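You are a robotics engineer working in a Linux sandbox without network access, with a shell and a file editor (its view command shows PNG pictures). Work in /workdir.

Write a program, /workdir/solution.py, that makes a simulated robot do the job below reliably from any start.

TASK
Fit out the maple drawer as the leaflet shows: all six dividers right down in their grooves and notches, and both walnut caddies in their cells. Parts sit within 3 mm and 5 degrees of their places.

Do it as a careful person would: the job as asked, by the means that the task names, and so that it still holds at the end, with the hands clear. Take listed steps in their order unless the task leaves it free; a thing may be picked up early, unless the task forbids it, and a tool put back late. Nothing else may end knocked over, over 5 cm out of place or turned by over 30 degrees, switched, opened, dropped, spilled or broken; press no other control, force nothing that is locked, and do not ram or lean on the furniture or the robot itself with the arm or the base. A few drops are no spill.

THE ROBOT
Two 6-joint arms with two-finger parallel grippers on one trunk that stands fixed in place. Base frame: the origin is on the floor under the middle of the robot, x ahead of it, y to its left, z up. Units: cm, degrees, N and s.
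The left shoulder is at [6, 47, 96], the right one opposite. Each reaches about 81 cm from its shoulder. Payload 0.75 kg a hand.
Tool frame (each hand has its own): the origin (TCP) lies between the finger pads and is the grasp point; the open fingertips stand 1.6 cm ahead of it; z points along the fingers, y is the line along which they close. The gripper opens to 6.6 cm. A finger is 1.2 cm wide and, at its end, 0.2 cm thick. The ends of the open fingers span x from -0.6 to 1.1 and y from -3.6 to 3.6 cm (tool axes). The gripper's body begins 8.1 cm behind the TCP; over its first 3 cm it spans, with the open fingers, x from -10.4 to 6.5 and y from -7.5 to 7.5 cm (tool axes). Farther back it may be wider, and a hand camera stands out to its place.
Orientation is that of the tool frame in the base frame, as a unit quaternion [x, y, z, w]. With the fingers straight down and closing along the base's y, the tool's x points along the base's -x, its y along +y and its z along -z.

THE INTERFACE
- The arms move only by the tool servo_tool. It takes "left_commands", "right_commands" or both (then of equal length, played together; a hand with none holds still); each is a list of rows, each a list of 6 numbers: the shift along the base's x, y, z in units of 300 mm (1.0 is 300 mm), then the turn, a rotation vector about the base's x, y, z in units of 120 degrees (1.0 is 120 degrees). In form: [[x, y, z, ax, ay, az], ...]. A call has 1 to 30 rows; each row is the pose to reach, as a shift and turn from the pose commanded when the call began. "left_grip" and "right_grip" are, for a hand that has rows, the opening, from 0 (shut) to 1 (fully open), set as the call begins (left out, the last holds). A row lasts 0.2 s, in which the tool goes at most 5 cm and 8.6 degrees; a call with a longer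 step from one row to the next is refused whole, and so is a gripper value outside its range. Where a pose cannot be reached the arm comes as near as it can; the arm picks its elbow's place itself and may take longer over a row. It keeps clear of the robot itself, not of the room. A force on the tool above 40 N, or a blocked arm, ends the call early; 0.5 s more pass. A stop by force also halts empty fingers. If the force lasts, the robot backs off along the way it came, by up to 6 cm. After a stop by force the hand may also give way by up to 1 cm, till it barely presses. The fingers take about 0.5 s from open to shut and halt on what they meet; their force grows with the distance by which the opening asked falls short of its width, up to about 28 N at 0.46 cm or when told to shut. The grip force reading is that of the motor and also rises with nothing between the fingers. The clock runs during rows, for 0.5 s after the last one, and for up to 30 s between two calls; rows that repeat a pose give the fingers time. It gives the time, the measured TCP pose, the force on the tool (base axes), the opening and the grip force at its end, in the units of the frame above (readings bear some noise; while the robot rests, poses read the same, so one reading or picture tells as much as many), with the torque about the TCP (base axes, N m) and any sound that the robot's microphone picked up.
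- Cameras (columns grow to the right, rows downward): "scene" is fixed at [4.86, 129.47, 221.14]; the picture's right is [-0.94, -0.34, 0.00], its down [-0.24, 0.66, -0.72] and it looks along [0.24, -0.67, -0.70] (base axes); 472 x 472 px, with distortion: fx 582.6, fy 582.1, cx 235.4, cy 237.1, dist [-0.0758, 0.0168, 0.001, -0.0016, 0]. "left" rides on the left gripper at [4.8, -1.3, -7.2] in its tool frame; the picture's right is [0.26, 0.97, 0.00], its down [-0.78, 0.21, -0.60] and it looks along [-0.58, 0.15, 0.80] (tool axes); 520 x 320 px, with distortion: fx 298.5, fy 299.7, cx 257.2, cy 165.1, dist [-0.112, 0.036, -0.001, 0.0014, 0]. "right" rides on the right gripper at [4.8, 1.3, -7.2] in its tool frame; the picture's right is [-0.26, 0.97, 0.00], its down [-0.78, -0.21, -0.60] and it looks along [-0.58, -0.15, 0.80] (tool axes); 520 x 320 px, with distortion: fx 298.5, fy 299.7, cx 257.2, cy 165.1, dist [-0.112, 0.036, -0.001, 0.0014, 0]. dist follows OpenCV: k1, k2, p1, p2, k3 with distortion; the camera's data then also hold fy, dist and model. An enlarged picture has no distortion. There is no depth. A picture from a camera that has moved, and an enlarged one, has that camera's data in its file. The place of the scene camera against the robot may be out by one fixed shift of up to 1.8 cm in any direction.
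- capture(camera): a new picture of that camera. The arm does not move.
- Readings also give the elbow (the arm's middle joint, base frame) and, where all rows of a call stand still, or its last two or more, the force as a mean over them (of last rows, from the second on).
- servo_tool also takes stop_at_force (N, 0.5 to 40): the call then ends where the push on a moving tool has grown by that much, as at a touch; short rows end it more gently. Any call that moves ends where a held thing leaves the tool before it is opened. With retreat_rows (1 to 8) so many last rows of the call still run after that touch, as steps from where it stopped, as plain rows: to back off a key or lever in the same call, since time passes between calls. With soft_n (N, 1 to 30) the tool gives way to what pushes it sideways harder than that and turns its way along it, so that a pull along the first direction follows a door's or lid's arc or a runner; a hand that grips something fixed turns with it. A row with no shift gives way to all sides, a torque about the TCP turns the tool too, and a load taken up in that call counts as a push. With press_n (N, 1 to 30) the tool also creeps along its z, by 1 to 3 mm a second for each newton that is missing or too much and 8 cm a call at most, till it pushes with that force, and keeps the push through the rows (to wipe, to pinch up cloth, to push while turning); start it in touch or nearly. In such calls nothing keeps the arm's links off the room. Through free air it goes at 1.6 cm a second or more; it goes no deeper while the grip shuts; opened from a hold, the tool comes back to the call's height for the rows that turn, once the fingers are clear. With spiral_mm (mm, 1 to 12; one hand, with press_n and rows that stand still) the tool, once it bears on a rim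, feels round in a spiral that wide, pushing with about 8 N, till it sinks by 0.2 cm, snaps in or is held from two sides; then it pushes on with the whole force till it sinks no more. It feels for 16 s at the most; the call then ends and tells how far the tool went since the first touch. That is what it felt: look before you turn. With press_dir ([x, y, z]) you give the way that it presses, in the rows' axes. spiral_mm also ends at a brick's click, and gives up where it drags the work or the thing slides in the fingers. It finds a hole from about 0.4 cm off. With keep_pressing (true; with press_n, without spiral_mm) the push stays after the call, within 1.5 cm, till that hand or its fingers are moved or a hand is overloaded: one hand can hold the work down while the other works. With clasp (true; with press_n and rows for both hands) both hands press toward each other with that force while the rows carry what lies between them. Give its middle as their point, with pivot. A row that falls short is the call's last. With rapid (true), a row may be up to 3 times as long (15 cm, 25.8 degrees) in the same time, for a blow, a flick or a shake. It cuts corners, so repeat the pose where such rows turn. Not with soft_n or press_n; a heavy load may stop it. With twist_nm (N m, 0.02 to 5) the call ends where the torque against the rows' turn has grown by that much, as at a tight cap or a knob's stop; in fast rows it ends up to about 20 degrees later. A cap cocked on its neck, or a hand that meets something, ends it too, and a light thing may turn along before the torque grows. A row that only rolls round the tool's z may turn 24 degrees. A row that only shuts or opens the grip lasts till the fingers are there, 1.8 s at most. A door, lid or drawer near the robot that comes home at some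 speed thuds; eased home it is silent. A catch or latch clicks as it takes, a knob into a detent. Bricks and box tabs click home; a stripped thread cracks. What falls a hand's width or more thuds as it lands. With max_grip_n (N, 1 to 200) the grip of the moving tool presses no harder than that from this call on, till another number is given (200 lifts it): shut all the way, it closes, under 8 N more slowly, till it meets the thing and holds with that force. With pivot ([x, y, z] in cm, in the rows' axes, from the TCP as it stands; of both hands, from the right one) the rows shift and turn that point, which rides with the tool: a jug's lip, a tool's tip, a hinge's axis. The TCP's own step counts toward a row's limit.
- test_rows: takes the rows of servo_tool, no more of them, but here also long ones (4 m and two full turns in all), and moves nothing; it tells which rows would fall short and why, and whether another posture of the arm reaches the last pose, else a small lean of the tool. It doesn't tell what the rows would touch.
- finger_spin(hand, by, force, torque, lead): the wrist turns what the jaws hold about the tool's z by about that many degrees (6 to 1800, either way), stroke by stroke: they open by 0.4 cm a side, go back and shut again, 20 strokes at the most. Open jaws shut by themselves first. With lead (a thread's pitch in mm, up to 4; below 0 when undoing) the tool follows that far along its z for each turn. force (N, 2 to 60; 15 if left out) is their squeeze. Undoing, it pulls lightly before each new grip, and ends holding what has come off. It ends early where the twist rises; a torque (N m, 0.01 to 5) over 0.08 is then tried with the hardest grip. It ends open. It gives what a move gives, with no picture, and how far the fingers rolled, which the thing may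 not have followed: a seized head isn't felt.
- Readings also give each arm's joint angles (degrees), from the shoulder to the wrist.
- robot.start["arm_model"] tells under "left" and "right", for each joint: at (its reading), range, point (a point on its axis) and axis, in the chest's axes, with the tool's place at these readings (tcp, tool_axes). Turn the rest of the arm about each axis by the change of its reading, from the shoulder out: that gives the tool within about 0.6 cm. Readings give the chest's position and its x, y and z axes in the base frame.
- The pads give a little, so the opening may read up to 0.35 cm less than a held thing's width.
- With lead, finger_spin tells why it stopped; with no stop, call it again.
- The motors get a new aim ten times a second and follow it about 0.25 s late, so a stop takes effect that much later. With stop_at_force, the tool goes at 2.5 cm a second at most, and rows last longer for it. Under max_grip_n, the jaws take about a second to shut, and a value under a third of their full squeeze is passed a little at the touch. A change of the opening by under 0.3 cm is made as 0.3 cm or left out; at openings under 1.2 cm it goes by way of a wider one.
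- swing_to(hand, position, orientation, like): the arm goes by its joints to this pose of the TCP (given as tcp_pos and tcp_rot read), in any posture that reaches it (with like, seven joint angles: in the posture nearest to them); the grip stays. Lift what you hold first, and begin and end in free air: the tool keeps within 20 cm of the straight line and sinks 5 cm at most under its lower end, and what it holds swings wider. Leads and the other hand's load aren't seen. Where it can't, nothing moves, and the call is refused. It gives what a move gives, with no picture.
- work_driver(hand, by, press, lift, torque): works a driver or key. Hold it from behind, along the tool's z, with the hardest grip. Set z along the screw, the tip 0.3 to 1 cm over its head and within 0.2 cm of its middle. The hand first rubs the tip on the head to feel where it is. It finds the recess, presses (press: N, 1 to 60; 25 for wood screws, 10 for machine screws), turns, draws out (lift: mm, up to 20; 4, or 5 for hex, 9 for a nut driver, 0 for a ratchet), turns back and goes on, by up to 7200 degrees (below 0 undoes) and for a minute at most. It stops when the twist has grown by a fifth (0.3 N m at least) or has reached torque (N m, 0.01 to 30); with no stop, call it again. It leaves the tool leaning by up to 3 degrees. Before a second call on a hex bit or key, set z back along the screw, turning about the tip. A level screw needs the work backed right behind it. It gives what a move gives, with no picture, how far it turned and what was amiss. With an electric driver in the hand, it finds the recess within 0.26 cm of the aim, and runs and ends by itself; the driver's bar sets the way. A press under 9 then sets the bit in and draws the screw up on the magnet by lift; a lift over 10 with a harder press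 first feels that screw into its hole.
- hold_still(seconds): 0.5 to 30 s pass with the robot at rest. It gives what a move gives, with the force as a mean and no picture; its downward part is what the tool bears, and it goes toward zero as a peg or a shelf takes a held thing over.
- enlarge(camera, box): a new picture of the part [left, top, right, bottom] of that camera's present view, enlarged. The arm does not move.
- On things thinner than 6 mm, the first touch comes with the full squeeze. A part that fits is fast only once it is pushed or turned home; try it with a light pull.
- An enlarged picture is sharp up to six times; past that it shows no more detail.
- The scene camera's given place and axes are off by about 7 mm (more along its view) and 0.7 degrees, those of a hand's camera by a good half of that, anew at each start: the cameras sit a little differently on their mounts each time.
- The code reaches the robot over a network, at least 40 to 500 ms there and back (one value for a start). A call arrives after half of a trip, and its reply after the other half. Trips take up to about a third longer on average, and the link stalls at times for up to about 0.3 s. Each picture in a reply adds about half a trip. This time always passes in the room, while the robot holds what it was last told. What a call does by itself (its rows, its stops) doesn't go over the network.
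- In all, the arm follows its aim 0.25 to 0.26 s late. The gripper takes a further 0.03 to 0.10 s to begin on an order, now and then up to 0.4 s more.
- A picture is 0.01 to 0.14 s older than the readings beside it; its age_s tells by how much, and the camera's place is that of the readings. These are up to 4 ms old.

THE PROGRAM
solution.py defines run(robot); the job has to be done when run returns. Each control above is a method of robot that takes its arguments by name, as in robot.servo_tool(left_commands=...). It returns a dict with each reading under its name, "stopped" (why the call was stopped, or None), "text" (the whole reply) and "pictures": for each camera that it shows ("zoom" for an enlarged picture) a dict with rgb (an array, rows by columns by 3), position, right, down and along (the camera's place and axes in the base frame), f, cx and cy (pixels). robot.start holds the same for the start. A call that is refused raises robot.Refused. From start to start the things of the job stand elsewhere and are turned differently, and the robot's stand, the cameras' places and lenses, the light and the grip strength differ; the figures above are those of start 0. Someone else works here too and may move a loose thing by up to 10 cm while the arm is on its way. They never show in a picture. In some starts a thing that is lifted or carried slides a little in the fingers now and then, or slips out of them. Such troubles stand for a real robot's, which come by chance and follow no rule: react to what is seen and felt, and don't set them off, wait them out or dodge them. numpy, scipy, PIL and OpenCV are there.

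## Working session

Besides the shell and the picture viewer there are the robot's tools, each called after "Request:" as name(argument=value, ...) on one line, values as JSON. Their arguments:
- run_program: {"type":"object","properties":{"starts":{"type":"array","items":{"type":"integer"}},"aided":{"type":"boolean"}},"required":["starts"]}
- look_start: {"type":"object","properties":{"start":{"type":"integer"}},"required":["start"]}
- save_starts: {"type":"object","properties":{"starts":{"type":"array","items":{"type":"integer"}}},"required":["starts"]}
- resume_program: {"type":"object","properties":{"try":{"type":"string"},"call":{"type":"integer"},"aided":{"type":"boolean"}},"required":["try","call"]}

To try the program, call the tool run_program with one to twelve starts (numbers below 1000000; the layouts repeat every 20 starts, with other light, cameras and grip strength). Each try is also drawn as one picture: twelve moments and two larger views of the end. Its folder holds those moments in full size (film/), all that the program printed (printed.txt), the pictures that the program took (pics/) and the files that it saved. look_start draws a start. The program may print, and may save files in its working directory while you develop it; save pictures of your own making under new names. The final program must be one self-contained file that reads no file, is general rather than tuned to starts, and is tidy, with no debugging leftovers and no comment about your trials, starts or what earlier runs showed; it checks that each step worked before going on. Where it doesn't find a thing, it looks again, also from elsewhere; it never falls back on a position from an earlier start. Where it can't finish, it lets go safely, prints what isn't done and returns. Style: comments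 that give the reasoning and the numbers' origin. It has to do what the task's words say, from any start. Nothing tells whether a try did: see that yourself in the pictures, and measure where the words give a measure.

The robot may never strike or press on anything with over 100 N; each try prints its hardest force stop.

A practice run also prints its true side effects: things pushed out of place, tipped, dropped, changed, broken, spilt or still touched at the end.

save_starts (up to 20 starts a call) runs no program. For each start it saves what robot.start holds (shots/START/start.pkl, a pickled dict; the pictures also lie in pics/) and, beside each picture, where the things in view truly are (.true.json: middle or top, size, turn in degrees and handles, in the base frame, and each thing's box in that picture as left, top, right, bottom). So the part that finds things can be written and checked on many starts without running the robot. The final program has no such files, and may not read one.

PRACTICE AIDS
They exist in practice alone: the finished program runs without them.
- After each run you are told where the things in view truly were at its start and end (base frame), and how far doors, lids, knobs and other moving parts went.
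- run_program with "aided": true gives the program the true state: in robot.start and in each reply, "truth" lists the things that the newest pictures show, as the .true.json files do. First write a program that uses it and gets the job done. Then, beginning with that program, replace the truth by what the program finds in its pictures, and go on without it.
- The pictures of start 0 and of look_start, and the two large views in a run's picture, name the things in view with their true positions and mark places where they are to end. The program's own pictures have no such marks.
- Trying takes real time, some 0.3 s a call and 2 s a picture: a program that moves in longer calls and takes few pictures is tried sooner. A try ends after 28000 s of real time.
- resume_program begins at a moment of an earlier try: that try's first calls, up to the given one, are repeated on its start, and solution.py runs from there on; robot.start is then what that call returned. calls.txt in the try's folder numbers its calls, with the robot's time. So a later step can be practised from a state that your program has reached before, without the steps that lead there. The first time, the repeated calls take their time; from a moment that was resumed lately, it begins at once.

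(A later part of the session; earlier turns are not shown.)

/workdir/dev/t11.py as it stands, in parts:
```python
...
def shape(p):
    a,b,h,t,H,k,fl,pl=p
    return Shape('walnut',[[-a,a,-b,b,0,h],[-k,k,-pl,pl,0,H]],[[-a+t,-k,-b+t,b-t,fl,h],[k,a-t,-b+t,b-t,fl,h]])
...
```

```bash
cd /workdir/dev; grep -v rendezvous /tmp/cover1.txt | wc -l; grep 'NONE\|NOMEET\|LOOP' /tmp/cover1.txt
```

```text
256
1 014_start20 0 [ 7.84 19.06  0.93] [-76.   0.  -1.] NONE 9s
5 014_start20 0 [ 9.   20.09  1.84] [-50.   0.   0.] NONE 7s
11 014_start20 0 [ 27.96 -11.26  -0.9 ] [ 90.  -0. -75.] NONE 4s
15 014_start20 0 [7.89 9.41 0.9 ] [86.  2.  1.] NONE 5s
28 014_start20 1 [ 1.35 18.84  2.22] [35.  0. -3.] NONE 2s
68 014_start20 4 [-9.22 -1.51  4.54] [  80.  -42. -134.] NONE 2s
75 014_start20 4 [-6.7   8.85  4.23] [-75. -34. -25.] NONE 2s
78 014_start20 4 [  0.34 -19.19   2.49] [-15.  -0. -21.] NONE 2s
85 014_start20 5 [ -0.87 -35.07   1.34] [-65.  -0.   1.] drag33 drag33 drag33 drag33 drag34 drag34 LOOP 18s
89 014_start20 5 [ -4.5  -19.21   1.41] [-63.  -0.  -4.] drag34 drag33 drag33 drag33 drag34 drag33 LOOP 12s
129 014_start31 0 [ 1.94 24.25  2.34] [28.  0.  0.] NONE 13s
133 014_start31 0 [ 3.9  18.13  2.42] [23.  0.  1.] NONE 21s
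145 014_start31 1 [ 0.14 18.93  1.23] [68.  0.  0.] drag34 drag35 drag33 drag33 drag33 drag33 LOOP 21s
164 014_start31 2 [  1.31 -18.29   2.14] [-39.   0.   0.] NONE 29s
189 014_start31 3 [  1.74 -18.13   2.25] [-33.   0.   0.] NONE 4s
203 014_start31 4 [  5.23 -19.91   1.06] [72. -0. -0.] drag33 drag34 drag34 drag34 drag34 drag34 LOOP 64s
214 014_start31 5 [ -0.14 -31.     1.1 ] [-109.   -0.   -3.] drag33 drag34 drag33 drag33 drag33 drag33 LOOP 22s
```

```bash
cd /workdir/runs; grep -n 'review' 017_start2/printed.txt | head; n=$(grep -n 'review' 017_start2/printed.txt | head -1 | cut -d: -f1); sed -n "$((n-4)),$((n+30))p" 017_start2/printed.txt | cut -c1-190; echo ======; awk '/checkpoint 5/{f=1} f{print} /left at/{if(f)exit}' 017_start18/printed.txt | cut -c1-170
```

```text
445:   review two-notch divider 3 [ 2.78 -1.04 -1.8  -1.44 -0.42 -1.74]
455:   review four-notch divider 2 [ 1.75 -0.85 -3.33 -1.55  0.66 -0.92]
465:   review cross divider 3 [ 1.03 -0.84  1.18 -0.2   0.27  0.01]
466:   review cross divider 3 [-0.49 -0.77  0.24 -0.82 -0.13  0.28]
467:   review short divider 3 [ 0.76 -2.93  0.89 -1.74 -0.29  0.53]
   left at [ 0.6   0.19 -0.48  0.05  0.2  -0.12]
  look 310 call 572 left f273 blur 1 dra:0.70/25 two:0.69/64 fou:0.70/17 cro:0.72/41 cro:0.71/36 sho:0.65/41 sho:0.83/13 cad:0.78/56 cad:0.75/75 0.1s
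  look 311 call 574 right f273 blur 1 dra:0.77/24 two:0.63/85 fou!:0.47/32 cro:0.76/48 cro:0.72/58 sho:0.69/11 sho:0.69/33 cad:0.80/117 cad:0.70/70 0.3s
  look 312 call 576 right f273 blur 1 dra:0.59/24 two:0.78/38 fou:0.75/47 cro:0.70/31 cro:0.73/58 sho:0.71/10 sho:0.74/19 cad:0.74/69 cad:0.69/47 0.1s
   review two-notch divider 3 [ 2.78 -1.04 -1.8  -1.44 -0.42 -1.74]
  look 313 call 578 left f273 blur 1 dra:0.78/26 fou:0.56/23 cro:0.73/97 cro:0.78/46 sho:0.69/32 cad:0.74/84 cad:0.62/103 0.1s
  look 314 call 580 right f273 blur 1 dra:0.71/20 fou:0.71/37 cro:0.73/39 cro:0.75/76 sho:0.72/45 cad:0.65/120 cad:0.65/92 0.1s
  look 315 call 581 scene f1022 blur 0 dra:0.86/38 fou:0.65/8 cro:0.55/33 cro:0.72/49 sho!:0.39/15 sho:0.60/16 cad:0.74/114 cad:0.58/19 0.2s
   colour 96 [43.13  9.25 78.93] [ -1.17  -0.09 -89.75]
   colour 90 [43.15  9.63 78.83] [ -0.8   -3.62 -90.55]
   colour 94 [43.17  9.19 78.66] [ 0.9   0.66 90.32]
   colour 90 [43.15 10.01 78.82] [ -1.07  -1.05 -90.13]
   edges 55 3 of 3 [43.22  8.57 78.28] xyz [-0.35 -0.14 90.3 ] [ 31.  24.  41.  26.  31. -21. -22.  27.  48.  40.  39.  24.   7.  34.  30.  -7.  55.  46.  52.  51.  35.]
   truth [42.6, 8.5, 78.3] -90.0 0 [75.8, 80.8] rec 3 drawer [37.13  8.54 75.17]
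   review four-notch divider 2 [ 1.75 -0.85 -3.33 -1.55  0.66 -0.92]
  look 316 call 583 right f273 blur 1 dra:0.85/20 cro:0.70/57 cro:0.70/58 sho:0.67/32 cad:0.71/74 cad:0.72/37 two:0.73/57 0.1s
  look 317 call 585 left f273 blur 1 dra:0.77/19 cro:0.73/83 cro:0.70/60 sho:0.51/25 cad:0.77/72 cad:0.72/132 two:0.80/85 0.1s
  look 318 call 586 scene f987 blur 0 dra:0.78/45 cro:0.74/42 cro:0.65/71 sho!:0.47/8 sho:0.53/44 cad:0.84/97 cad:0.77/83 two:0.72/60 0.3s
   colour 54 [33.16  9.16 78.41] [-1.17  2.35 89.84]
   colour 53 [33.12  7.88 78.75] [  1.97  -5.15 -90.56]
   colour 54 [33.18  7.68 78.51] [  1.85  -2.42 -90.25]
   colour 54 [33.19  7.59 78.66] [  2.39  -2.09 -90.49]
   edges 38 3 of 3 [33.08  8.5  78.27] xyz [-0.26 -0.37 90.4 ] [31. 29. 35. 30. 30. 24. 29. 32. 34. 33. 29. 31. 31. 30. 29. 38. 26. 35. 32. 32. 32.]
   truth [32.4, 8.5, 78.3] -90.0 0 [75.8, 80.8] rec 4 drawer [37.13  8.56 75.16]
   review cross divider 3 [ 1.03 -0.84  1.18 -0.2   0.27  0.01]
   review cross divider 3 [-0.49 -0.77  0.24 -0.82 -0.13  0.28]
   review short divider 3 [ 0.76 -2.93  0.89 -1.74 -0.29  0.53]
  look 319 call 588 left f273 blur 1 dra:0.74/37 cro:0.74/53 cro:0.78/35 sho:0.71/19 cad:0.77/24 cad:0.76/90 two:0.75/43 fou:0.70/49 0.1s
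  look 320 call 590 right f273 blur 1 dra:0.79/36 cro:0.74/32 cro:0.69/33 sho:0.79/9 cad:0.73/75 cad:0.76/56 two:0.76/61 fou:0.67/69 0.2s
  look 321 call 591 scene f1023 blur 0 dra:0.71/46 cro:0.77/37 cro:0.78/60 sho:0.67/33 cad:0.85/54 cad:0.80/85 two:0.72/63 fou:0.57/38 0.2s
   colour 35 [29.61 18.3  78.43] [-12.65   8.7    0.1 ]
   colour 36 [29.34 18.29 77.33] [ 4.7  64.88 -2.38]
   colour 35 [29.79 18.29 78.59] [-13.92   0.44  -0.15]
   colour 35 [29.7  18.27 78.63] [-13.93   1.41  -0.63]
   edges 1 3 of 3 [29.41 18.33 78.44] xyz [174.39   0.72   0.5 ] [  -6.   -8.   -5.   -1. -274. -244.  -83. -260.  -10.   -2.   -6.   -4.   -6.   -0.   -5.   -9.   -1.    1.    1.   -6.   -7
======
checkpoint 5 at call 334
short divider cost 1.7 right [0.4 0.  4. ] [ 0.  0. -1.] 0.6 [ -7.6 -10.2   0.6] 334
  look 166 call 336 right f273 blur 1 sho:0.80/49 0.0s
  look 167 call 338 right f273 blur 1 sho:0.82/64 0.0s
   opening 0.52 [ 0.06 -0.2  -0.25  0.02 -0.03 -0.11]
  look 168 call 346 left f549 blur 2 dra:0.85/66 two:0.74/20 fou:0.77/36 cro:0.68/19 sho:0.76/104 0.3s
  look 169 call 347 scene f2880 blur 0 dra:0.75/25 two:0.64/10 fou!:0.40/12 cro:0.67/65 sho:0.72/31 0.1s
  look 170 call 348 right f273 blur 1 dra:0.84/10 two!:0.84/2 fou!:0.42/64 cro:0.79/13 cro:0.58/27 sho:0.79/37 0.2s
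  look 171 call 350 left f551 blur 1 dra:0.69/23 two:0.70/20 fou:0.71/38 cro:0.74/40 sho:0.75/94 0.3s
  look 172 call 351 scene f2880 blur 0 dra:0.79/25 two:0.63/11 fou!:0.29/25 cro!:0.24/13 cro:0.72/72 sho:0.65/9 0.2s
  look 173 call 352 right f273 blur 1 dra!:0.68/5 two!:0.76/5 fou!:0.44/61 cro!:0.74/7 cro:0.67/25 sho:0.62/39 0.2s
@   -5.5 -5.5 -1.7  0.0 | s -1.0 y  1.5  1.4 d -5.9 -5.6 -> s -1.7 y  1.2  1.0 d -6.4 -6.3 lean -0.0 [0.38 3.87] [44.0, -11.8, 84.7] 0.0 0 [82.2, 87.2]
  look 174 call 354 left f570 blur 1 dra:0.76/26 two:0.65/20 fou:0.69/39 cro:0.73/43 sho:0.73/92 0.3s
  look 175 call 355 scene f2880 blur 0 dra:0.78/24 two:0.61/12 fou!:0.34/24 cro!:0.44/25 cro:0.71/73 sho!:0.67/7 0.1s
  look 176 call 356 right f273 blur 1 dra!:0.86/4 two:0.84/8 fou!:0.49/58 cro!:0.87/5 cro:0.69/25 sho:0.65/38 0.2s
@    5.5  5.5 -1.7  0.0 | s -1.9 y  0.3  0.1 d  5.3  5.4 -> s -1.9 y  0.4  0.1 d  5.0  4.9 lean -0.1 [0.42 3.87] [44.0, -11.7, 83.6] 0.0 0 [81.1, 86.1]
@    5.5  5.5  0.9  0.0 | s -0.1 y -0.1 -0.3 d  5.7  5.7 ->  lean -0.1 [0.42 3.87] 
  look 177 call 359 left f618 blur 1 dra:0.86/28 two:0.68/19 fou:0.64/37 cro:0.76/46 sho:0.63/85 0.3s
  look 178 call 360 scene f2880 blur 0 dra:0.82/24 two:0.55/10 fou!:0.32/24 cro:0.52/34 cro:0.71/72 sho!:0.00/4 0.2s
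  look 179 call 361 right f273 blur 1 dra:0.84/8 two:0.60/11 fou!:0.38/36 cro!:0.86/2 cro:0.69/27 sho:0.56/41 0.2s
@   17.0 17.0  0.5  0.0 | s -0.6 y -0.0 -0.1 d 17.1 16.9 -> s -0.8 y -0.1 -0.3 d 16.9 16.7 lean -0.1 [0.38 3.89] [43.9, -11.7, 82.4] 0.0 0 [79.9, 84.9]
  look 180 call 363 left f710 blur 1 dra:0.83/34 two:0.70/14 fou:0.62/24 cro:0.72/53 sho:0.50/71 0.4s
  look 181 call 364 scene f2882 blur 0 dra:0.82/31 two:0.65/13 fou!:0.34/24 cro:0.67/42 cro:0.70/74 sho!:0.84/4 sho!:0.50/6 0.2s
  look 182 call 365 right f273 blur 1 dra!:0.87/1 two!:0.70/3 fou!:0.44/21 cro!:0.46/33 sho!:0.44/42 0.1s
  look 183 call 366 left f705 blur 1 dra:0.85/31 two:0.61/14 fou:0.67/25 cro:0.73/53 sho:0.59/72 0.3s
  look 184 call 367 scene f2913 blur 0 dra:0.79/32 two:0.56/13 fou!:0.32/23 cro:0.74/37 cro:0.72/73 sho!:0.77/1 sho!:0.51/6 0.2s
  look 185 call 368 right f273 blur 1 dra!:0.87/1 two!:0.76/3 fou!:0.39/22 cro!:0.39/32 sho:0.52/41 0.1s
@   43.0 43.0  1.0  0.0 | s -0.4 y -0.8 -1.0 d 37.1 36.7 -> s -0.7 y -0.4 -1.2 d 37.7 37.2 lean 0.1 [0.41 3.89] [43.9, -11.6, 80.3] 0.0 1 [77.8, 82.9]
  look 186 call 370 left f670 blur 1 dra:0.84/33 two:0.60/13 fou:0.60/28 cro:0.68/50 sho:0.59/74 0.3s
  look 187 call 371 scene f2910 blur 0 dra:0.80/29 two:0.52/10 fou!:0.42/24 cro:0.65/33 cro:0.68/72 sho!:0.00/1 0.2s
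  look 188 call 372 right f273 blur 1 dra!:0.87/7 two:0.74/11 fou!:0.44/27 cro!:0.37/32 sho:0.59/41 0.2s
@   27.0 27.0  1.0  0.0 | s  0.4 y  0.5  0.5 d 27.8 27.8 -> s  0.4 y  0.5  0.5 d 27.7 27.6 lean 0.0 [0.42 3.87] [43.8, -11.7, 81.3] 0.0 0 [78.7, 83.8]
@   27.0 27.0  0.9  0.0 | s  0.1 y -0.5 -0.4 d 26.8 26.6 ->  lean 0.0 [0.42 3.87] 
  look 189 call 375 left f710 blur 1 dra:0.85/34 two:0.61/14 fou:0.64/24 cro:0.76/52 sho:0.58/74 0.3s
  look 190 call 376 scene f2910 blur 0 dra:0.81/33 two:0.54/13 fou!:0.38/23 cro:0.71/37 cro:0.72/74 sho!:0.81/1 sho!:0.37/5 0.2s
  look 191 call 377 right f273 blur 1 two!:0.65/7 fou!:0.38/21 cro!:0.40/32 sho:0.53/42 0.2s
@   43.0 43.0  0.9  0.0 | s -0.4 y -0.7 -0.6 d 35.1 34.2 -> s -0.9 y -0.4 -0.5 d 35.7 34.5 lean -0.2 [0.4  3.89] [43.9, -11.6, 80.6] 0.0 1 [78.0, 83.1]
  look 192 call 379 left f680 blur 1 dra:0.85/33 two:0.66/13 fou:0.64/30 cro:0.71/49 sho:0.59/77 0.3s
  look 193 call 380 scene f2880 blur 0 dra:0.80/31 two:0.58/12 fou!:0.37/24 cro:0.69/35 cro:0.70/72 sho!:0.00/3 0.2s
  look 194 call 381 right f273 blur 1 dra!:0.87/6 two:0.75/12 fou!:0.46/26 cro!:0.38/31 sho:0.55/42 0.1s
@   27.0 27.0  0.9  0.0 | s -0.1 y -0.3 -0.1 d 27.7 27.7 -> s  0.4 y  0.3  0.3 d 27.8 27.5 lean -0.5 [0.4  3.89] [43.8, -11.7, 81.3] 0.0 0 [78.8, 83.8]
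@   27.0 27.0  0.9  0.0 | s  0.9 y  0.4  0.2 d 26.1 26.4 ->  lean -0.5 [0.4  3.89] 
  look 195 call 384 left f762 blur 1 dra:0.85/29 two:0.76/12 fou:0.55/24 cro:0.75/53 sho:0.54/71 0.3s
  look 196 call 385 scene f2880 blur 0 dra:0.78/34 two!:0.50/12 fou!:0.44/23 cro:0.74/37 cro:0.72/72 sho!:0.82/2 sho:0.60/14 0.2s
  look 197 call 386 right f273 blur 1 dra!:0.87/5 two!:0.72/4 fou!:0.42/19 cro!:0.48/36 sho:0.59/43 0.1s
@   43.0 43.0  0.9  0.0 | s  0.8 y  0.0 -0.2 d 42.3 42.4 -> s  0.8 y  0.1 -0.1 d 41.1 41.4 lean -0.3 [0.44 3.82] [43.8, -11.7, 79.9] 0.0 0 [77.3, 82.4]
  look 198 call 388 left f851 blur 1 dra:0.82/27 two:0.79/10 fou:0.75/16 cro:0.63/22 sho!:0.42/36 0.5s
  look 199 call 389 scene f2882 blur 0 dra:0.70/41 two!:0.33/15 fou!:0.46/25 cro:0.77/39 cro:0.68/57 sho!:0.82/5 0.2s
  look 200 call 390 right f273 blur 1 two!:0.57/7 fou!:0.46/10 cro:0.52/38 sho:0.56/40 0.3s
  look 201 call 391 left f836 blur 1 dra:0.82/30 two:0.78/12 fou:0.79/16 cro:0.63/24 sho!:0.30/31 0.5s
  look 202 call 392 scene f2882 blur 0 dra:0.68/42 two!:0.29/15 fou!:0.43/25 cro:0.77/39 cro:0.69/57 sho!:0.84/5 0.5s
  look 203 call 393 right f273 blur 1 two!:0.55/7 fou!:0.47/11 cro:0.56/38 sho:0.58/42 0.3s
  look 204 call 395 left f814 blur 2 dra:0.86/43 fou!:0.11/9 cro:0.59/31 sho!:0.31/35 0.4s
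  look 205 call 396 scene f2882 blur 0 dra:0.75/49 two:0.72/15 fou:0.63/25 cro:0.78/38 cro:0.64/63 sho!:0.85/5 sho:0.57/17 0.5s
  look 206 call 397 right f273 blur 1 two!:0.79/7 fou:0.84/11 cro!:0.48/38 sho:0.62/40 0.2s
@   59.5 59.5  0.0  0.0 | s -0.6 y -0.8 -1.2 d 57.4 57.0 -> s -0.2 y -2.0 -1.6 d 56.6 57.3 lean 0.4 [0.44 3.83] [44.0, -11.6, 78.3] 0.0 0 [75.8, 80.8]
  look 207 call 402 left f821 blur 2 dra:0.83/50 fou:0.57/18 cro:0.60/28 sho:0.69/45 0.3s
  look 208 call 403 scene f2882 blur 0 dra:0.79/78 two:0.83/19 fou:0.53/35 cro:0.67/42 cro:0.67/63 sho!:0.86/6 sho:0.59/31 0.2s
  look 209 call 404 right f273 blur 1 dra:0.73/27 two:0.75/47 fou:0.51/71 cro!:0.76/4 cro!:0.48/53 sho:0.64/27 0.2s
   left at [ 5.01  1.55 -4.97  1.02  0.16  0.12]
```

```bash
cd /workdir/runs/017_start18; cat ../../dev/mont.py; python3 ../../dev/mont.py /tmp/m.jpg 2 v196.jpg v197.jpg v204.jpg v207.jpg v208.jpg v209.jpg; python3 -c "
import cv2;print(cv2.imread('/tmp/m.jpg').shape)"
```

```text
import sys,numpy as np
from PIL import Image, ImageDraw
def montage(ims,cols,out,labels=None):
    ims=[Image.fromarray(i) if isinstance(i,np.ndarray) else i for i in ims]
    w=max(i.width for i in ims); h=max(i.height for i in ims)
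    W=Image.new('RGB',(w*cols,h*((len(ims)+cols-1)//cols)))
    d=ImageDraw.Draw(W)
    for k,i in enumerate(ims):
        W.paste(i,((k%cols)*w,(k//cols)*h))
        d.text(((k%cols)*w+3,(k//cols)*h+3),str(labels[k] if labels else k),fill=(255,255,0))
    W.save(out)
if __name__=='__main__':
    montage([Image.open(f) for f in sys.argv[3:]],int(sys.argv[1]),sys.argv[2],[f.split('/')[-1] for f in sys.argv[3:]])Traceback (most recent call last):
  File "/workdir/runs/017_start18/../../dev/mont.py", line 13, in <module>
    montage([Image.open(f) for f in sys.argv[3:]],int(sys.argv[1]),sys.argv[2],[f.split('/')[-1] for f in sys.argv[3:]])
                                                  ~~~^^^^^^^^^^^^^
ValueError: invalid literal for int() with base 10: '/tmp/m.jpg'
[ WARN:0@0.007] global loadsave.cpp:275 findDecoder imread_('/tmp/m.jpg'): can't open/read file: check file path/integrity
Traceback (most recent call last):
  File "<string>", line 2, in <module>
    import cv2;print(cv2.imread('/tmp/m.jpg').shape)
                     ^^^^^^^^^^^^^^^^^^^^^^^^^^^^^^
AttributeError: 'NoneType' object has no attribute 'shape'
```

```bash
cd /workdir/runs/017_start18; python3 ../../dev/mont.py 2 /tmp/m.jpg v196.jpg v197.jpg v204.jpg v207.jpg v208.jpg v209.jpg; python3 -c "
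import cv2;i=cv2.imread('/tmp/m.jpg');print(i.shape);cv2.imwrite('/tmp/m.jpg',cv2.resize(i,None,fx=.8,fy=.8,interpolation=cv2.INTER_AREA))"
```

```text
(2832, 2080, 3)
```

View /tmp/m.jpg

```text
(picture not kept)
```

```bash
cd /workdir/runs; awk '/caddy cost 2.0 right/{f=1} f{print} /opening/{if(f)exit}' 017_start18/printed.txt | grep -v colour | cut -c1-150; echo =====; awk '/caddy cost 6.2 left/{f=1} f{print} /left at/{if(f)exit}' 017_start8/printed.txt | grep -v '^  look' | cut -c1-150; echo ====;  awk '/checkpoint 2/{f=1} f{print} /left at/{if(f)exit}' 017_start13/printed.txt | grep -v '^  look' | cut -c1-170
```

```text
caddy cost 2.0 right [0.33 0.   4.83] [ 0.57  0.   -0.82] 0.8 [  9.35 -10.35   0.6 ] 479
  look 247 call 482 right f273 blur 1 dra:0.78/20 two:0.77/23 fou:0.73/10 cro!:0.86/3 cad!:0.48/25 cad:0.80/64 0.1s
  look 248 call 483 right f273 blur 1 dra:0.78/21 two:0.77/23 fou:0.69/11 cro!:0.92/3 cad!:0.48/25 cad:0.80/63 0.2s
Trying again: the caddy is not where it was.
  look 249 call 485 right f273 blur 1 dra:0.68/31 two:0.66/26 fou!:0.50/37 cro:0.57/59 cro!:0.42/27 sho!:0.29/28 0.2s
  look 250 call 487 left f273 blur 1 dra:0.66/25 two:0.64/45 fou!:0.42/51 cro!:0.25/49 cro:0.87/9 sho:0.61/31 cad!:0.67/2 0.2s
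  look 251 call 488 scene f1321 blur 0 dra:0.85/53 two:0.66/28 fou!:0.10/14 cro!:0.40/47 cro!:0.44/32 sho!:0.79/5 sho!:0.56/4 cad:0.84/24 0.2s
   edges 103 3 of 3 [46.65  2.29 83.38] xyz [ 0.3  -0.31 78.33] [101. -23.  -3. -10. 101. -17.  -4. -12. 102. -13.  -5. -20. 102. -15.  -5. -17. 103. 
   truth [47.3, 3.7, 83.6] 170.0 0 [80.8, 86.4] rec 3 drawer [50.54 -2.96 75.41]
caddy cost 2.0 right [0.33 0.   4.83] [ 0.57  0.   -0.82] 0.8 [  9.35 -10.35   0.6 ] 488
  look 252 call 491 right f273 blur 1 dra:0.76/22 two:0.74/23 fou:0.77/11 cro!:0.88/2 cad:0.81/68 cad!:0.49/23 0.3s
  look 253 call 492 right f273 blur 1 dra:0.77/21 two:0.78/23 fou:0.63/10 cro!:0.91/2 cad:0.81/69 cad!:0.48/21 0.3s
Trying again: the caddy is not where it was.
  look 254 call 494 right f273 blur 1 dra:0.81/55 two:0.57/29 fou:0.52/51 cro!:0.31/48 cro:0.66/30 sho!:0.27/28 sho!:0.58/5 cad:0.78/20 0.2s
  look 255 call 496 left f273 blur 1 dra:0.86/23 two:0.60/38 fou!:0.37/36 cro!:0.48/52 cro!:0.37/39 sho:0.74/42 0.2s
  look 256 call 497 scene f1321 blur 0 dra:0.83/51 two:0.59/20 fou!:0.24/11 cro!:0.34/34 sho!:0.85/3 sho!:0.36/15 cad:0.84/24 0.2s
   edges 113 3 of 3 [46.61  2.26 83.34] xyz [ 0.21 -0.01 78.28] [111. -47.   2. -21. 112. -46.   1. -14. 113. -40.   3. -14. 110. -46.   1. -17. 110. 
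   truth [47.3, 3.7, 83.6] 170.0 0 [80.8, 86.4] rec 4 drawer [50.49 -2.97 75.42]
caddy cost 2.1 right [0.33 0.   4.83] [ 0.57  0.   -0.82] 0.8 [  9.35 -10.35   0.6 ] 497
  look 257 call 499 right f273 blur 1 dra:0.74/24 two:0.81/21 fou:0.73/10 cro!:0.90/2 cad:0.81/70 cad!:0.48/27 0.3s
  look 258 call 500 right f273 blur 1 dra:0.74/22 two:0.78/22 fou:0.74/11 cro!:0.93/1 cad:0.80/70 cad!:0.48/27 0.3s
Trying again: the caddy is not where it was.
  look 259 call 503 right f273 blur 1 dra:0.63/36 two:0.78/68 fou:0.50/65 cro!:0.35/48 cro:0.60/51 sho:0.52/29 sho:0.55/19 0.3s
  look 260 call 505 left f273 blur 1 dra:0.79/32 two:0.72/18 fou!:0.42/27 cro:0.55/54 cro:0.55/22 sho:0.58/23 sho!:0.55/6 cad:0.82/11 0.2s
  look 261 call 506 scene f1321 blur 0 dra:0.81/47 two:0.60/26 fou!:0.33/20 cro!:0.00/1 cro!:0.49/37 sho!:0.84/1 sho:0.55/15 cad:0.84/24 0.2s
   edges 86 3 of 3 [46.57  2.24 83.36] xyz [  -0.43    0.08 -101.86] [-76. -57. -52. -57.  79. -25.  -7. -25.  85.  -9.  -0. -16.  82. -21.  -2. -19. 
   truth [47.3, 3.7, 83.6] 170.0 0 [80.8, 86.4] rec 5 drawer [50.45 -3.01 75.43]
caddy cost 2.1 right [-0.33  0.    4.83] [-0.57  0.   -0.82] 0.8 [  9.35 -10.35   0.6 ] 506
  look 262 call 509 right f273 blur 1 dra:0.80/22 two:0.73/22 fou:0.73/11 cro!:0.86/4 cad:0.79/71 cad!:0.87/3 0.3s
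  look 263 call 510 right f273 blur 1 dra:0.78/22 two:0.73/22 fou:0.76/11 cro!:0.88/4 cad:0.80/71 cad!:0.85/3 0.1s
Trying again: the caddy is not where it was.
  look 264 call 513 right f273 blur 1 dra:0.67/29 two:0.70/11 fou:0.54/69 cro!:0.37/49 cro:0.64/42 sho!:0.48/29 sho:0.57/8 cad:0.78/17 0.2s
  look 265 call 515 left f273 blur 1 dra:0.83/35 two:0.79/44 fou!:0.49/52 cro!:0.48/64 cro!:0.37/35 sho:0.74/35 sho:0.73/10 0.2s
  look 266 call 516 scene f1321 blur 0 dra:0.81/49 two:0.70/15 fou!:0.49/12 cro:0.86/10 cro!:0.46/11 sho!:0.86/5 sho:0.53/15 cad:0.84/24 0.2s
   edges 92 3 of 3 [46.55  2.22 83.36] xyz [ 0.4  -0.09 78.16] [ 92. -45. -26. -51.  87. -48. -21. -50.  88. -49. -13. -34.  87. -47. -15. -37.  89.  
   truth [47.3, 3.7, 83.6] 170.0 0 [80.8, 86.4] rec 6 drawer [50.44 -3.01 75.43]
caddy cost 2.1 right [0.33 0.   4.83] [ 0.57  0.   -0.82] 0.8 [  9.35 -10.35   0.6 ] 516
  look 267 call 519 right f273 blur 1 dra:0.78/21 two:0.73/24 fou:0.70/12 cro!:0.88/2 cad:0.70/55 cad!:0.50/27 0.3s
  look 268 call 520 right f273 blur 1 dra:0.80/23 two:0.77/23 fou:0.66/11 cro!:0.86/2 cad:0.72/59 cad:0.50/27 0.3s
  look 269 call 522 right f273 blur 1 dra:0.77/25 two:0.69/23 fou!:0.55/3 cro:0.82/9 sho!:0.68/1 cad:0.75/64 cad:0.65/207 0.3s
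   opening 0.7 [-0.5  -0.04  0.38  0.06 -0.1  -0.11]
=====
caddy cost 6.2 left [0.4  0.   4.63] [ 0.09  0.   -1.  ] 0.8 [-4.1 -5.1  5.6] 458
   opening 0.69 [-0.12 -0.67  0.36 -0.03  0.12  0.09]
@@ h  58.0 miss [ 1.2 -0.8 -0.3] lean 5.7 [0.74 4.8 ] [32.6, -2.0, 84.6] -21.0 1 [81.7, 87.5]
@@ h  49.0 miss [-0.2 -3.4  7.7] lean 2.6 [0.58 4.19] [32.6, -2.0, 83.9] -21.0 1 [81.0, 86.7]
@@ h  58.0 miss [ 0.7  4.3 -6.8] lean 5.6 [0.68 4.8 ] [32.7, -1.7, 83.9] -20.0 3 [80.9, 86.8]
@@ h  58.0 miss [ 0.  -4.8  6.4] lean 3.2 [0.55 4.32] [32.6, -2.1, 84.8] -21.0 1 [81.9, 87.6]
@@ h  58.0 miss [ 1.5  5.3 -3.9] lean 6.0 [0.69 4.86] [32.8, -1.6, 84.2] -20.0 2 [81.3, 87.1]
@@ h  58.0 miss [ 0.3 -4.2  4.4] lean 5.8 [0.47 4.57] [32.5, -2.1, 84.8] -21.0 1 [81.8, 87.7]
@@ h  58.0 miss [-1.1  0.2 -0.8] lean 5.8 [0.44 4.63] [32.3, -1.6, 84.3] -21.0 1 [81.4, 87.2]
@@ h  49.0 miss [-2.3 -2.2  3.2] lean 3.1 [0.4  4.53] [32.3, -1.7, 83.7] -20.0 0 [80.9, 86.6]
@@ h  49.0 miss [1.5 0.4 3.8] lean 2.8 [0.47 4.43] [32.6, -1.5, 83.7] -20.0 2 [80.8, 86.6]
@@ h  49.0 miss [ 2.3 -1.   3.6] lean 2.6 [0.47 4.44] [32.7, -1.7, 83.7] -21.0 2 [80.8, 86.6]
@@ h  49.0 miss [-1.2  4.  -0.1] lean 5.0 [0.58 4.81] [32.6, -1.6, 83.7] -21.0 1 [80.8, 86.5]
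   left at [ 1.37  0.92  0.02 -0.05 -0.05 -0.62]
====
checkpoint 2 at call 145
cross divider cost 5.3 left [-6.4  0.   4.2] [ 0.5   0.   -0.87] 0.6 [0.  5.1 0.6] 145
   opening 0.52 [ 0.19 -0.49  1.74  0.16 -0.02  0.14]
@   -5.5-16.5 -1.7  0.0 | s -0.9 y  1.7  2.4 d -5.0-15.7 -> s -1.3 y  1.4  1.9 d -5.2-16.5 lean 30.3 [-6.43  4.21] [36.5, 18.4, 85.2] 0.0 3 [82.1, 88.3]
@    5.5 -5.5 -1.7  0.0 | s -1.4 y -0.3 -0.2 d  5.4 -5.1 -> s -1.2 y -0.0  0.4 d  5.8 -4.1 lean 30.5 [-6.43  4.26] [36.5, 18.5, 84.0] 0.0 3 [81.0, 87.1]
@    5.5 -5.5  0.9  0.0 | s  0.2 y -0.1  0.2 d  4.6 -7.4 ->  lean 30.5 [-6.43  4.26] 
@    6.0  7.0  0.9  0.0 | s -0.3 y  1.0  1.6 d  4.8  4.7 -> s -0.6 y  0.9  2.2 d  5.6  0.3 lean 29.3 [-6.4   4.21] [36.5, 18.4, 83.8] -1.0 2 [80.9, 86.6]
@    5.5 -5.5  0.9  0.0 | s  0.3 y  0.2 -0.6 d  4.5 -6.7 ->  lean 29.3 [-6.4   4.21] 
@    6.0  7.0  0.9  0.0 | s -0.6 y  1.0  2.4 d  5.0  4.2 -> s -1.4 y  0.6  2.2 d  6.4  0.1 lean 28.1 [-6.38  4.21] [36.6, 18.4, 83.8] -1.0 2 [80.9, 86.6]
@   -5.5-16.5 -1.7  0.0 | s -2.1 y -0.3 -0.9 d -6.0-17.1 -> s -2.4 y -0.2 -1.6 d -5.5-18.8 lean 27.6 [-6.37  4.22] [36.6, 18.7, 85.3] 0.0 3 [82.1, 88.4]
@    5.5 -5.5 -1.7  0.0 | s -1.2 y -0.4 -1.0 d  4.8 -5.4 -> s -1.5 y -0.6 -1.4 d  4.6 -5.5 lean 27.6 [-6.38  4.23] [36.5, 18.7, 84.1] 0.0 2 [81.1, 87.1]
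@    5.5 -5.5  0.9  0.0 | s  0.3 y  0.5 -0.3 d  4.7 -5.6 ->  lean 27.6 [-6.38  4.23] 
@    6.0  7.0  0.9  0.0 | s  0.1 y  0.7  1.8 d  5.3  4.9 -> s -0.3 y  0.6  2.0 d  6.5  0.1 lean 26.3 [-6.31  4.21] [36.5, 18.4, 83.7] -1.0 2 [80.9, 86.6]
@    5.5 -5.5  0.9  0.0 | s  0.5 y -0.1 -0.7 d  5.0 -6.8 ->  lean 26.3 [-6.31  4.21] 
@    6.0  7.0  0.9  0.0 | s  0.4 y  0.7  2.9 d  5.2  5.5 -> s -0.8 y  0.4  2.2 d  7.2 -0.6 lean 24.5 [-6.29  4.21] [36.5, 18.4, 83.7] -1.0 2 [80.8, 86.6]
@   -5.5-16.5 -1.7  0.0 | s -2.5 y  1.8  2.8 d -5.8-17.7 -> s -1.8 y  0.5  0.8 d -5.7-17.6 lean 24.5 [-6.23  4.2 ] [36.6, 18.4, 85.2] 0.0 3 [82.1, 88.3]
@    5.5 -5.5 -1.7  0.0 | s -0.8 y -0.3 -0.9 d  6.5 -4.1 -> s -1.4 y -0.5 -1.0 d  6.5 -4.5 lean 24.4 [-6.29  4.19] [36.5, 18.6, 83.9] 0.0 3 [80.9, 87.0]
@    5.5 -5.5  0.9  0.0 | s  0.5 y -0.3 -0.7 d  5.2 -6.0 ->  lean 24.4 [-6.29  4.19] 
@    6.0  7.0  0.9  0.0 | s  0.6 y  0.6  1.6 d  5.5  5.4 -> s -0.7 y  0.4  1.5 d  7.1 -0.6 lean 22.8 [-6.26  4.18] [36.5, 18.5, 83.7] -1.0 2 [80.8, 86.6]
@    5.5 -5.5  0.9  0.0 | s  0.0 y -0.5 -1.2 d  5.0 -6.3 ->  lean 22.8 [-6.26  4.18] 
@    5.5 -5.5  1.1  0.7 | s -0.2 y -0.4 -0.9 d  5.0 -6.3 ->  lean 22.8 [-6.26  4.18] 
@    5.5 -5.5  1.4  1.2 | s  0.2 y -0.5  0.2 d  5.7 -5.2 ->  lean 22.8 [-6.26  4.18] 
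@    6.0  7.0  1.4  1.2 | s  0.3 y  0.6  2.6 d  5.3  4.6 -> s  0.1 y  0.4  2.6 d  7.3 -0.5 lean 21.2 [-6.17  4.21] [36.4, 18.4, 83.7] -1.0 2 [80.8, 86.6]
@   -5.5-16.5 -1.7  0.0 | s -2.6 y -1.6 -2.1 d -5.4-16.3 -> s -2.7 y -1.5 -2.2 d -5.5-17.3 lean 21.0 [-6.18  4.18] [36.6, 18.6, 85.2] 0.0 3 [82.1, 88.3]
@    5.5 -5.5 -1.7  0.0 | s -2.6 y -0.3 -1.6 d  5.2 -6.0 -> s -2.1 y -0.4 -0.7 d  3.7 -0.7 lean 22.6 [-6.25  4.2 ] [36.6, 18.5, 83.9] 0.0 2 [81.1, 86.7]
@    5.5 -5.5  0.9  0.0 | s  0.4 y -0.9 -0.8 d  4.5 -6.0 ->  lean 22.6 [-6.25  4.2 ] 
@    6.0  7.0  0.9  0.0 | s  0.8 y -0.2  0.2 d  5.3  6.5 -> s -0.4 y -0.6 -0.0 d  7.6  0.1 lean 20.6 [-6.22  4.2 ] [36.4, 18.5, 83.7] 0.0 2 [80.8, 86.6]
@    5.5 -5.5  0.9  0.0 | s  0.2 y -0.6 -1.7 d  5.6 -4.2 ->  lean 20.6 [-6.22  4.2 ] 
@    5.5 -5.5  0.9  1.0 | s -0.1 y -0.7  0.2 d  5.8 -4.6 ->  lean 20.6 [-6.22  4.2 ] 
@    5.5 -5.5  1.2  0.9 | s  0.1 y -0.6  1.0 d  5.1 -5.7 ->  lean 20.6 [-6.22  4.2 ] 
@    6.0  7.0  1.2  0.9 | s  0.7 y -0.4  1.1 d  5.6  5.0 -> s  0.2 y -0.6  1.2 d  7.3  0.4 lean 19.2 [-6.16  4.21] [36.4, 18.4, 83.7] -1.0 2 [80.8, 86.6]
@   -5.5-16.5 -1.7  0.0 | s  0.4 y -2.1 -2.7 d -4.4-13.3 -> s  0.6 y -2.0 -2.9 d -4.0-14.1 lean 19.0 [-6.1   4.21] [36.3, 18.9, 85.0] 0.0 2 [82.0, 88.0]
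@   -5.5-16.5 -1.7  0.0 | s -1.8 y  1.1  1.2 d -5.6-16.8 -> s -1.5 y  0.9  1.0 d -5.4-17.0 lean 18.9 [-6.09  4.21] [36.5, 18.6, 85.2] 0.0 3 [82.1, 88.3]
@    5.5 -5.5 -1.7  0.0 | s -2.2 y  0.0  1.0 d  5.0 -6.8 -> s -2.0 y  0.3  0.4 d  5.1 -7.2 lean 18.7 [-6.07  4.2 ] [36.6, 18.7, 84.2] 0.0 3 [81.1, 87.2]
@    5.5 -5.5  0.9  0.0 | s  0.6 y  0.6 -0.1 d  5.2 -6.9 ->  lean 18.7 [-6.07  4.2 ] 
@    6.0  7.0  0.9  0.0 | s  1.1 y  0.9  0.9 d  4.9  5.3 -> s  0.6 y  0.6  0.4 d  4.7  5.2 lean 18.8 [-6.11  4.19] [36.4, 18.6, 83.6] 0.0 1 [81.0, 86.1]
@   17.0 17.0  0.5  0.0 | s  0.7 y  0.7  0.6 d 16.4 16.0 -> s  0.5 y  0.6  0.4 d 16.2 15.8 lean 18.8 [-6.12  4.18] [36.4, 18.6, 82.4] 0.0 0 [79.9, 85.0]
The left arm: stopped in row 10 (left hand): the force on the tool changed by as much as was asked; the commanded pose now lies on the row's line, as far along as the too
@   43.0 43.0  0.0  0.0 | s -0.7 y  1.7  3.0 d 35.4 33.6 -> s -0.7 y  1.1  2.0 d 36.4 30.7 lean 18.0 [-6.06  4.18] [36.5, 18.5, 80.7] 0.0 1 [78.0, 83.4]
@   27.0 27.0  0.0  0.0 | s -0.4 y  1.1  1.2 d 25.8 25.5 -> s -0.6 y  1.0  0.8 d 25.8 26.4 lean 18.2 [-6.08  4.2 ] [36.6, 18.6, 81.5] 0.0 0 [78.9, 84.0]
@   27.0 27.0  0.9  0.0 | s  0.7 y  0.7  0.7 d 26.5 26.5 ->  lean 18.2 [-6.08  4.2 ] 
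@   43.0 43.0  0.9  0.0 | s -0.2 y  0.7  0.8 d 42.2 41.7 -> s -0.5 y  0.4  0.6 d 42.0 40.6 lean 18.2 [-6.08  4.18] [36.5, 18.6, 79.9] 0.0 0 [77.4, 82.4]
@   59.5 59.5  0.0  0.0 | s -0.9 y  0.8  1.6 d 58.0 56.5 -> s -0.7 y  0.7  1.2 d 57.9 57.3 lean 18.4 [-6.07  4.2 ] [36.6, 18.6, 78.3] 0.0 0 [75.8, 80.8]
   left at [ 0.67 -0.21  0.49  0.23 -0.21 -0.24]
```

```bash
cd /workdir/runs; awk '/checkpoint 2/{f=1} f{print} /left at/{if(f)exit}' 017_start13/printed.txt | cut -c1-130 | sed -n '1,34p'; echo;  awk '/caddy cost 6.2 left/{f=1} f{print} /left at/{if(f)exit}' 017_start8/printed.txt | cut -c1-150 | head -40
```

```text
checkpoint 2 at call 145
cross divider cost 5.3 left [-6.4  0.   4.2] [ 0.5   0.   -0.87] 0.6 [0.  5.1 0.6] 145
  look 71 call 149 left f273 blur 1 dra:0.87/22 two:0.82/50 fou:0.84/33 cro:0.78/62 cro:0.80/41 sho:0.85/27 sho:0.87/15 0.1s
  look 72 call 151 left f273 blur 1 dra:0.87/19 two!:0.52/5 fou!:0.55/2 cro:0.83/83 cro:0.77/45 sho:0.71/8 sho!:0.87/3 0.1s
   opening 0.52 [ 0.19 -0.49  1.74  0.16 -0.02  0.14]
  look 73 call 160 right f397 blur 2 dra:0.84/20 two:0.80/23 fou:0.82/51 cro:0.82/147 cad:0.80/46 cad:0.80/28 0.3s
  look 74 call 161 scene f2614 blur 0 dra!:0.69/5 two:0.80/52 fou:0.65/76 cro:0.74/109 cad:0.81/52 cad!:0.86/1 0.1s
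  look 75 call 162 left f273 blur 1 dra:0.74/43 two:0.76/102 fou:0.81/56 cro:0.69/26 cad:0.70/83 0.1s
  look 76 call 164 right f431 blur 1 dra:0.80/12 two:0.79/18 fou:0.83/48 cro:0.82/127 cad:0.78/120 cad:0.82/90 0.3s
  look 77 call 165 scene f2614 blur 0 dra:0.74/13 two:0.76/52 fou:0.64/78 cro:0.74/113 cad:0.82/28 cad:0.79/22 0.2s
  look 78 call 166 left f273 blur 1 dra:0.73/30 two:0.74/90 fou:0.75/81 cro:0.78/24 cad:0.77/74 0.1s
@   -5.5-16.5 -1.7  0.0 | s -0.9 y  1.7  2.4 d -5.0-15.7 -> s -1.3 y  1.4  1.9 d -5.2-16.5 lean 30.3 [-6.43  4.21] [36.5, 18.4, 85
  look 79 call 168 right f444 blur 0 dra:0.67/8 two:0.74/16 fou:0.85/42 cro:0.79/127 cad:0.80/130 cad:0.82/87 0.3s
  look 80 call 169 scene f2639 blur 0 dra:0.85/24 two:0.76/49 fou:0.60/79 cro:0.76/117 cad:0.80/22 cad:0.81/15 0.2s
  look 81 call 170 left f273 blur 1 dra:0.75/29 two:0.72/88 fou:0.71/99 cro:0.72/26 cad:0.64/76 0.1s
@    5.5 -5.5 -1.7  0.0 | s -1.4 y -0.3 -0.2 d  5.4 -5.1 -> s -1.2 y -0.0  0.4 d  5.8 -4.1 lean 30.5 [-6.43  4.26] [36.5, 18.5, 84
@    5.5 -5.5  0.9  0.0 | s  0.2 y -0.1  0.2 d  4.6 -7.4 ->  lean 30.5 [-6.43  4.26] 
  look 82 call 173 right f454 blur 0 dra:0.82/11 two:0.82/13 fou:0.85/43 cro:0.81/127 cad:0.80/112 cad:0.84/91 0.3s
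  look 83 call 174 scene f2639 blur 0 dra:0.84/27 two:0.77/50 fou:0.65/80 cro:0.78/114 cad:0.71/13 cad!:0.87/4 0.2s
  look 84 call 175 left f273 blur 1 dra:0.73/27 two:0.70/88 fou:0.74/108 cro:0.59/27 cad:0.63/58 0.1s
@    6.0  7.0  0.9  0.0 | s -0.3 y  1.0  1.6 d  4.8  4.7 -> s -0.6 y  0.9  2.2 d  5.6  0.3 lean 29.3 [-6.4   4.21] [36.5, 18.4, 83
@    5.5 -5.5  0.9  0.0 | s  0.3 y  0.2 -0.6 d  4.5 -6.7 ->  lean 29.3 [-6.4   4.21] 
  look 85 call 178 right f453 blur 0 dra:0.78/18 two:0.84/12 fou:0.86/43 cro:0.79/126 cad:0.79/111 cad:0.83/91 0.4s
  look 86 call 179 scene f2639 blur 0 dra:0.85/27 two:0.77/50 fou:0.63/79 cro:0.78/115 cad:0.70/12 cad!:0.87/2 0.2s
  look 87 call 180 left f273 blur 1 dra:0.71/25 two:0.69/80 fou:0.77/111 cro:0.68/24 cad:0.65/53 0.1s
@    6.0  7.0  0.9  0.0 | s -0.6 y  1.0  2.4 d  5.0  4.2 -> s -1.4 y  0.6  2.2 d  6.4  0.1 lean 28.1 [-6.38  4.21] [36.6, 18.4, 83
  look 88 call 182 right f426 blur 0 dra:0.68/8 two:0.80/17 fou:0.82/48 cro:0.81/138 cad:0.78/114 cad:0.84/81 0.3s
  look 89 call 183 scene f2639 blur 0 dra:0.86/10 two:0.75/51 fou:0.60/77 cro:0.74/112 cad:0.81/25 cad:0.63/8 0.2s
  look 90 call 184 left f273 blur 1 dra:0.75/26 two:0.75/88 fou:0.80/82 cro:0.78/25 cad:0.62/85 0.1s
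@   -5.5-16.5 -1.7  0.0 | s -2.1 y -0.3 -0.9 d -6.0-17.1 -> s -2.4 y -0.2 -1.6 d -5.5-18.8 lean 27.6 [-6.37  4.22] [36.6, 18.7, 85
  look 91 call 186 right f441 blur 0 dra!:0.86/4 two:0.78/16 fou:0.85/43 cro:0.81/125 cad:0.80/128 cad:0.83/90 0.4s
  look 92 call 187 scene f2639 blur 0 dra:0.78/23 two:0.77/49 fou:0.62/78 cro:0.75/116 cad:0.79/18 cad!:0.52/5 0.2s
  look 93 call 188 left f273 blur 1 dra:0.69/26 two:0.74/80 fou:0.77/105 cro:0.71/25 cad:0.66/63 0.1s
@    5.5 -5.5 -1.7  0.0 | s -1.2 y -0.4 -1.0 d  4.8 -5.4 -> s -1.5 y -0.6 -1.4 d  4.6 -5.5 lean 27.6 [-6.38  4.23] [36.5, 18.7, 84

caddy cost 6.2 left [0.4  0.   4.63] [ 0.09  0.   -1.  ] 0.8 [-4.1 -5.1  5.6] 458
  look 246 call 461 left f273 blur 1 dra:0.83/44 cro!:0.47/5 cad:0.73/29 cad:0.77/173 0.3s
  look 247 call 463 left f273 blur 0 dra:0.76/17 cad:0.80/22 cad:0.70/230 0.1s
   opening 0.69 [-0.12 -0.67  0.36 -0.03  0.12  0.09]
  look 248 call 472 right f509 blur 2 dra:0.72/26 two!:0.37/12 fou:0.71/31 cro:0.71/26 cro!:0.43/69 sho!:0.63/2 sho!:0.32/20 cad:0.80/16 cad!:0.49/162
  look 249 call 473 scene f2698 blur 0 dra!:0.48/27 two:0.81/63 fou:0.66/15 cro:0.75/43 cro:0.69/61 cad!:0.48/52 0.5s
  look 250 call 474 left f273 blur 1 dra!:0.50/4 two:0.71/17 fou!:0.62/1 cro:0.59/30 cad:0.52/221 0.3s
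  look 251 call 475 right f506 blur 1 dra:0.75/28 two!:0.46/11 fou:0.72/28 cro:0.66/27 cro!:0.39/67 sho!:0.28/4 sho!:0.37/21 cad:0.83/16 cad!:0.46/177
  look 252 call 476 scene f2698 blur 0 dra!:0.48/27 two:0.82/63 fou:0.69/15 cro:0.77/42 cro:0.70/59 cad!:0.50/54 0.5s
  look 253 call 477 left f273 blur 1 dra!:0.86/1 two:0.65/17 fou!:0.43/2 cro:0.62/29 cad!:0.50/223 0.5s
  look 254 call 479 right f494 blur 1 dra:0.68/43 two!:0.46/36 fou:0.81/9 cro:0.65/44 cro!:0.47/57 sho!:0.19/14 cad:0.80/45 cad:0.62/169 0.7s
  look 255 call 480 scene f2700 blur 0 dra!:0.49/29 two:0.78/64 fou:0.67/16 cro:0.69/51 cro:0.69/58 cad!:0.21/74 0.2s
  look 256 call 481 left f273 blur 0 dra!:0.58/3 two!:0.66/19 cro!:0.53/22 cad!:0.25/217 0.2s
  look 257 call 483 right f535 blur 0 dra:0.70/48 two:0.52/42 fou!:0.28/2 cro:0.62/57 cro!:0.41/48 sho:0.65/14 sho!:0.29/25 cad:0.58/188 0.3s
  look 258 call 484 scene f2729 blur 0 dra!:0.41/24 two:0.82/66 fou:0.78/17 cro:0.72/62 cro:0.65/49 cad!:0.18/65 0.2s
  look 259 call 485 left f273 blur 1 dra!:0.82/12 two!:0.85/30 cro!:0.49/23 cad!:0.28/217 0.2s
  look 260 call 486 right f535 blur 0 dra:0.72/49 two!:0.44/41 fou!:0.68/2 cro:0.63/57 cro!:0.35/48 sho:0.70/14 sho!:0.36/25 cad:0.54/175 0.7s
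  look 261 call 487 scene f2729 blur 0 dra!:0.38/23 two:0.82/66 fou:0.79/17 cro:0.74/61 cro:0.65/50 cad!:0.17/63 0.2s
  look 262 call 488 left f273 blur 1 dra!:0.83/13 two!:0.85/30 cro!:0.53/25 cad!:0.28/216 0.2s
  look 263 call 490 right f551 blur 1 dra:0.72/40 two!:0.40/37 fou!:0.27/11 cro:0.69/49 cro!:0.42/82 sho:0.79/14 sho!:0.26/44 cad:0.54/181 0.7s
  look 264 call 491 scene f2729 blur 0 dra!:0.42/23 two:0.81/66 fou:0.78/18 cro:0.74/61 cro:0.64/51 cad!:0.38/52 0.2s
  look 265 call 492 left f273 blur 1 dra!:0.85/13 two!:0.83/30 cro!:0.42/24 cad!:0.29/218 0.2s
@@ h  58.0 miss [ 1.2 -0.8 -0.3] lean 5.7 [0.74 4.8 ] [32.6, -2.0, 84.6] -21.0 1 [81.7, 87.5]
  look 266 call 494 right f562 blur 0 dra:0.65/41 two!:0.43/34 fou!:0.23/11 cro:0.70/46 cro:0.52/83 sho:0.70/12 sho!:0.26/44 cad:0.51/171 0.3s
  look 267 call 495 scene f2700 blur 0 dra!:0.33/23 two:0.78/65 fou:0.67/21 cro:0.74/67 cro:0.63/48 sho!:0.83/5 sho!:0.56/3 cad!:0.13/69 0.2s
  look 268 call 496 left f273 blur 1 dra:0.77/16 two:0.82/30 cro!:0.40/20 cad!:0.35/225 0.2s
  look 269 call 497 right f563 blur 0 dra:0.67/45 two!:0.41/37 fou!:0.20/12 cro:0.75/45 cro!:0.50/82 sho:0.77/12 sho!:0.29/44 cad:0.52/178 0.6s
  look 270 call 498 scene f2729 blur 0 dra!:0.38/24 two:0.79/65 fou:0.78/20 cro:0.74/65 cro:0.64/50 sho!:0.84/4 sho!:0.57/3 cad!:0.36/58 0.2s
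  look 271 call 499 left f273 blur 1 dra!:0.70/15 two!:0.83/30 cro!:0.51/21 cad!:0.28/226 0.2s
  look 272 call 501 right f735 blur 2 dra:0.71/17 two!:0.15/4 fou:0.62/12 cro:0.62/29 cro:0.51/54 sho!:0.32/28 cad!:0.47/235 0.5s
  look 273 call 502 scene f2700 blur 0 dra!:0.37/23 two:0.80/65 fou:0.70/21 cro:0.74/64 cro:0.62/51 sho!:0.81/4 sho!:0.43/4 cad:0.54/65 0.5s
  look 274 call 503 left f273 blur 1 dra:0.79/13 two:0.80/32 fou!:0.32/3 cro:0.52/29 cad!:0.41/238 0.2s
@@ h  49.0 miss [-0.2 -3.4  7.7] lean 2.6 [0.58 4.19] [32.6, -2.0, 83.9] -21.0 1 [81.0, 86.7]
  look 275 call 505 right f722 blur 1 dra:0.77/16 fou:0.69/12 cro:0.61/29 cro:0.52/53 sho!:0.21/20 cad!:0.46/244 0.5s
  look 276 call 506 scene f2700 blur 0 dra!:0.46/24 two:0.81/65 fou:0.73/22 cro:0.72/63 cro:0.66/48 sho!:0.78/1 cad:0.57/73 0.5s
  look 277 call 507 left f273 blur 1 dra:0.52/13 two:0.86/31 fou!:0.64/6 cro!:0.34/25 cad!:0.46/229 0.4s
  look 278 call 508 right f728 blur 1 dra:0.75/16 fou:0.70/12 cro:0.56/28 cro:0.54/53 sho!:0.19/20 cad!:0.46/242 0.5s
  look 279 call 509 scene f2700 blur 0 dra!:0.45/24 two:0.79/66 fou:0.69/23 cro:0.72/63 cro:0.64/48 cad:0.58/73 0.5s
  look 280 call 510 left f273 blur 1 dra:0.70/16 two:0.86/31 fou!:0.66/4 cro!:0.44/22 cad!:0.45/231 0.4s
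  look 281 call 513 right f609 blur 2 dra:0.71/45 two!:0.70/2 fou:0.55/39 cro!:0.70/7 cro!:0.45/50 sho!:0.38/10 sho!:0.40/37 cad:0.56/190 0.6s
```

```bash
cd /workdir/runs/017_start8; python3 ../../dev/mont.py 2 /tmp/m.jpg v248.jpg v250.jpg v257.jpg v259.jpg v249.jpg v258.jpg; python3 -c "
import cv2,numpy as np;i=cv2.imread('/tmp/m.jpg');h=i.shape[0]//3;i=np.r_[i[:640],i[h:h+640],i[2*h:]];cv2.imwrite('/tmp/m.jpg',cv2.resize(i,None,fx=.75,fy=.75,interpolation=cv2.INTER_AREA))"
```

```text
(no output)
```

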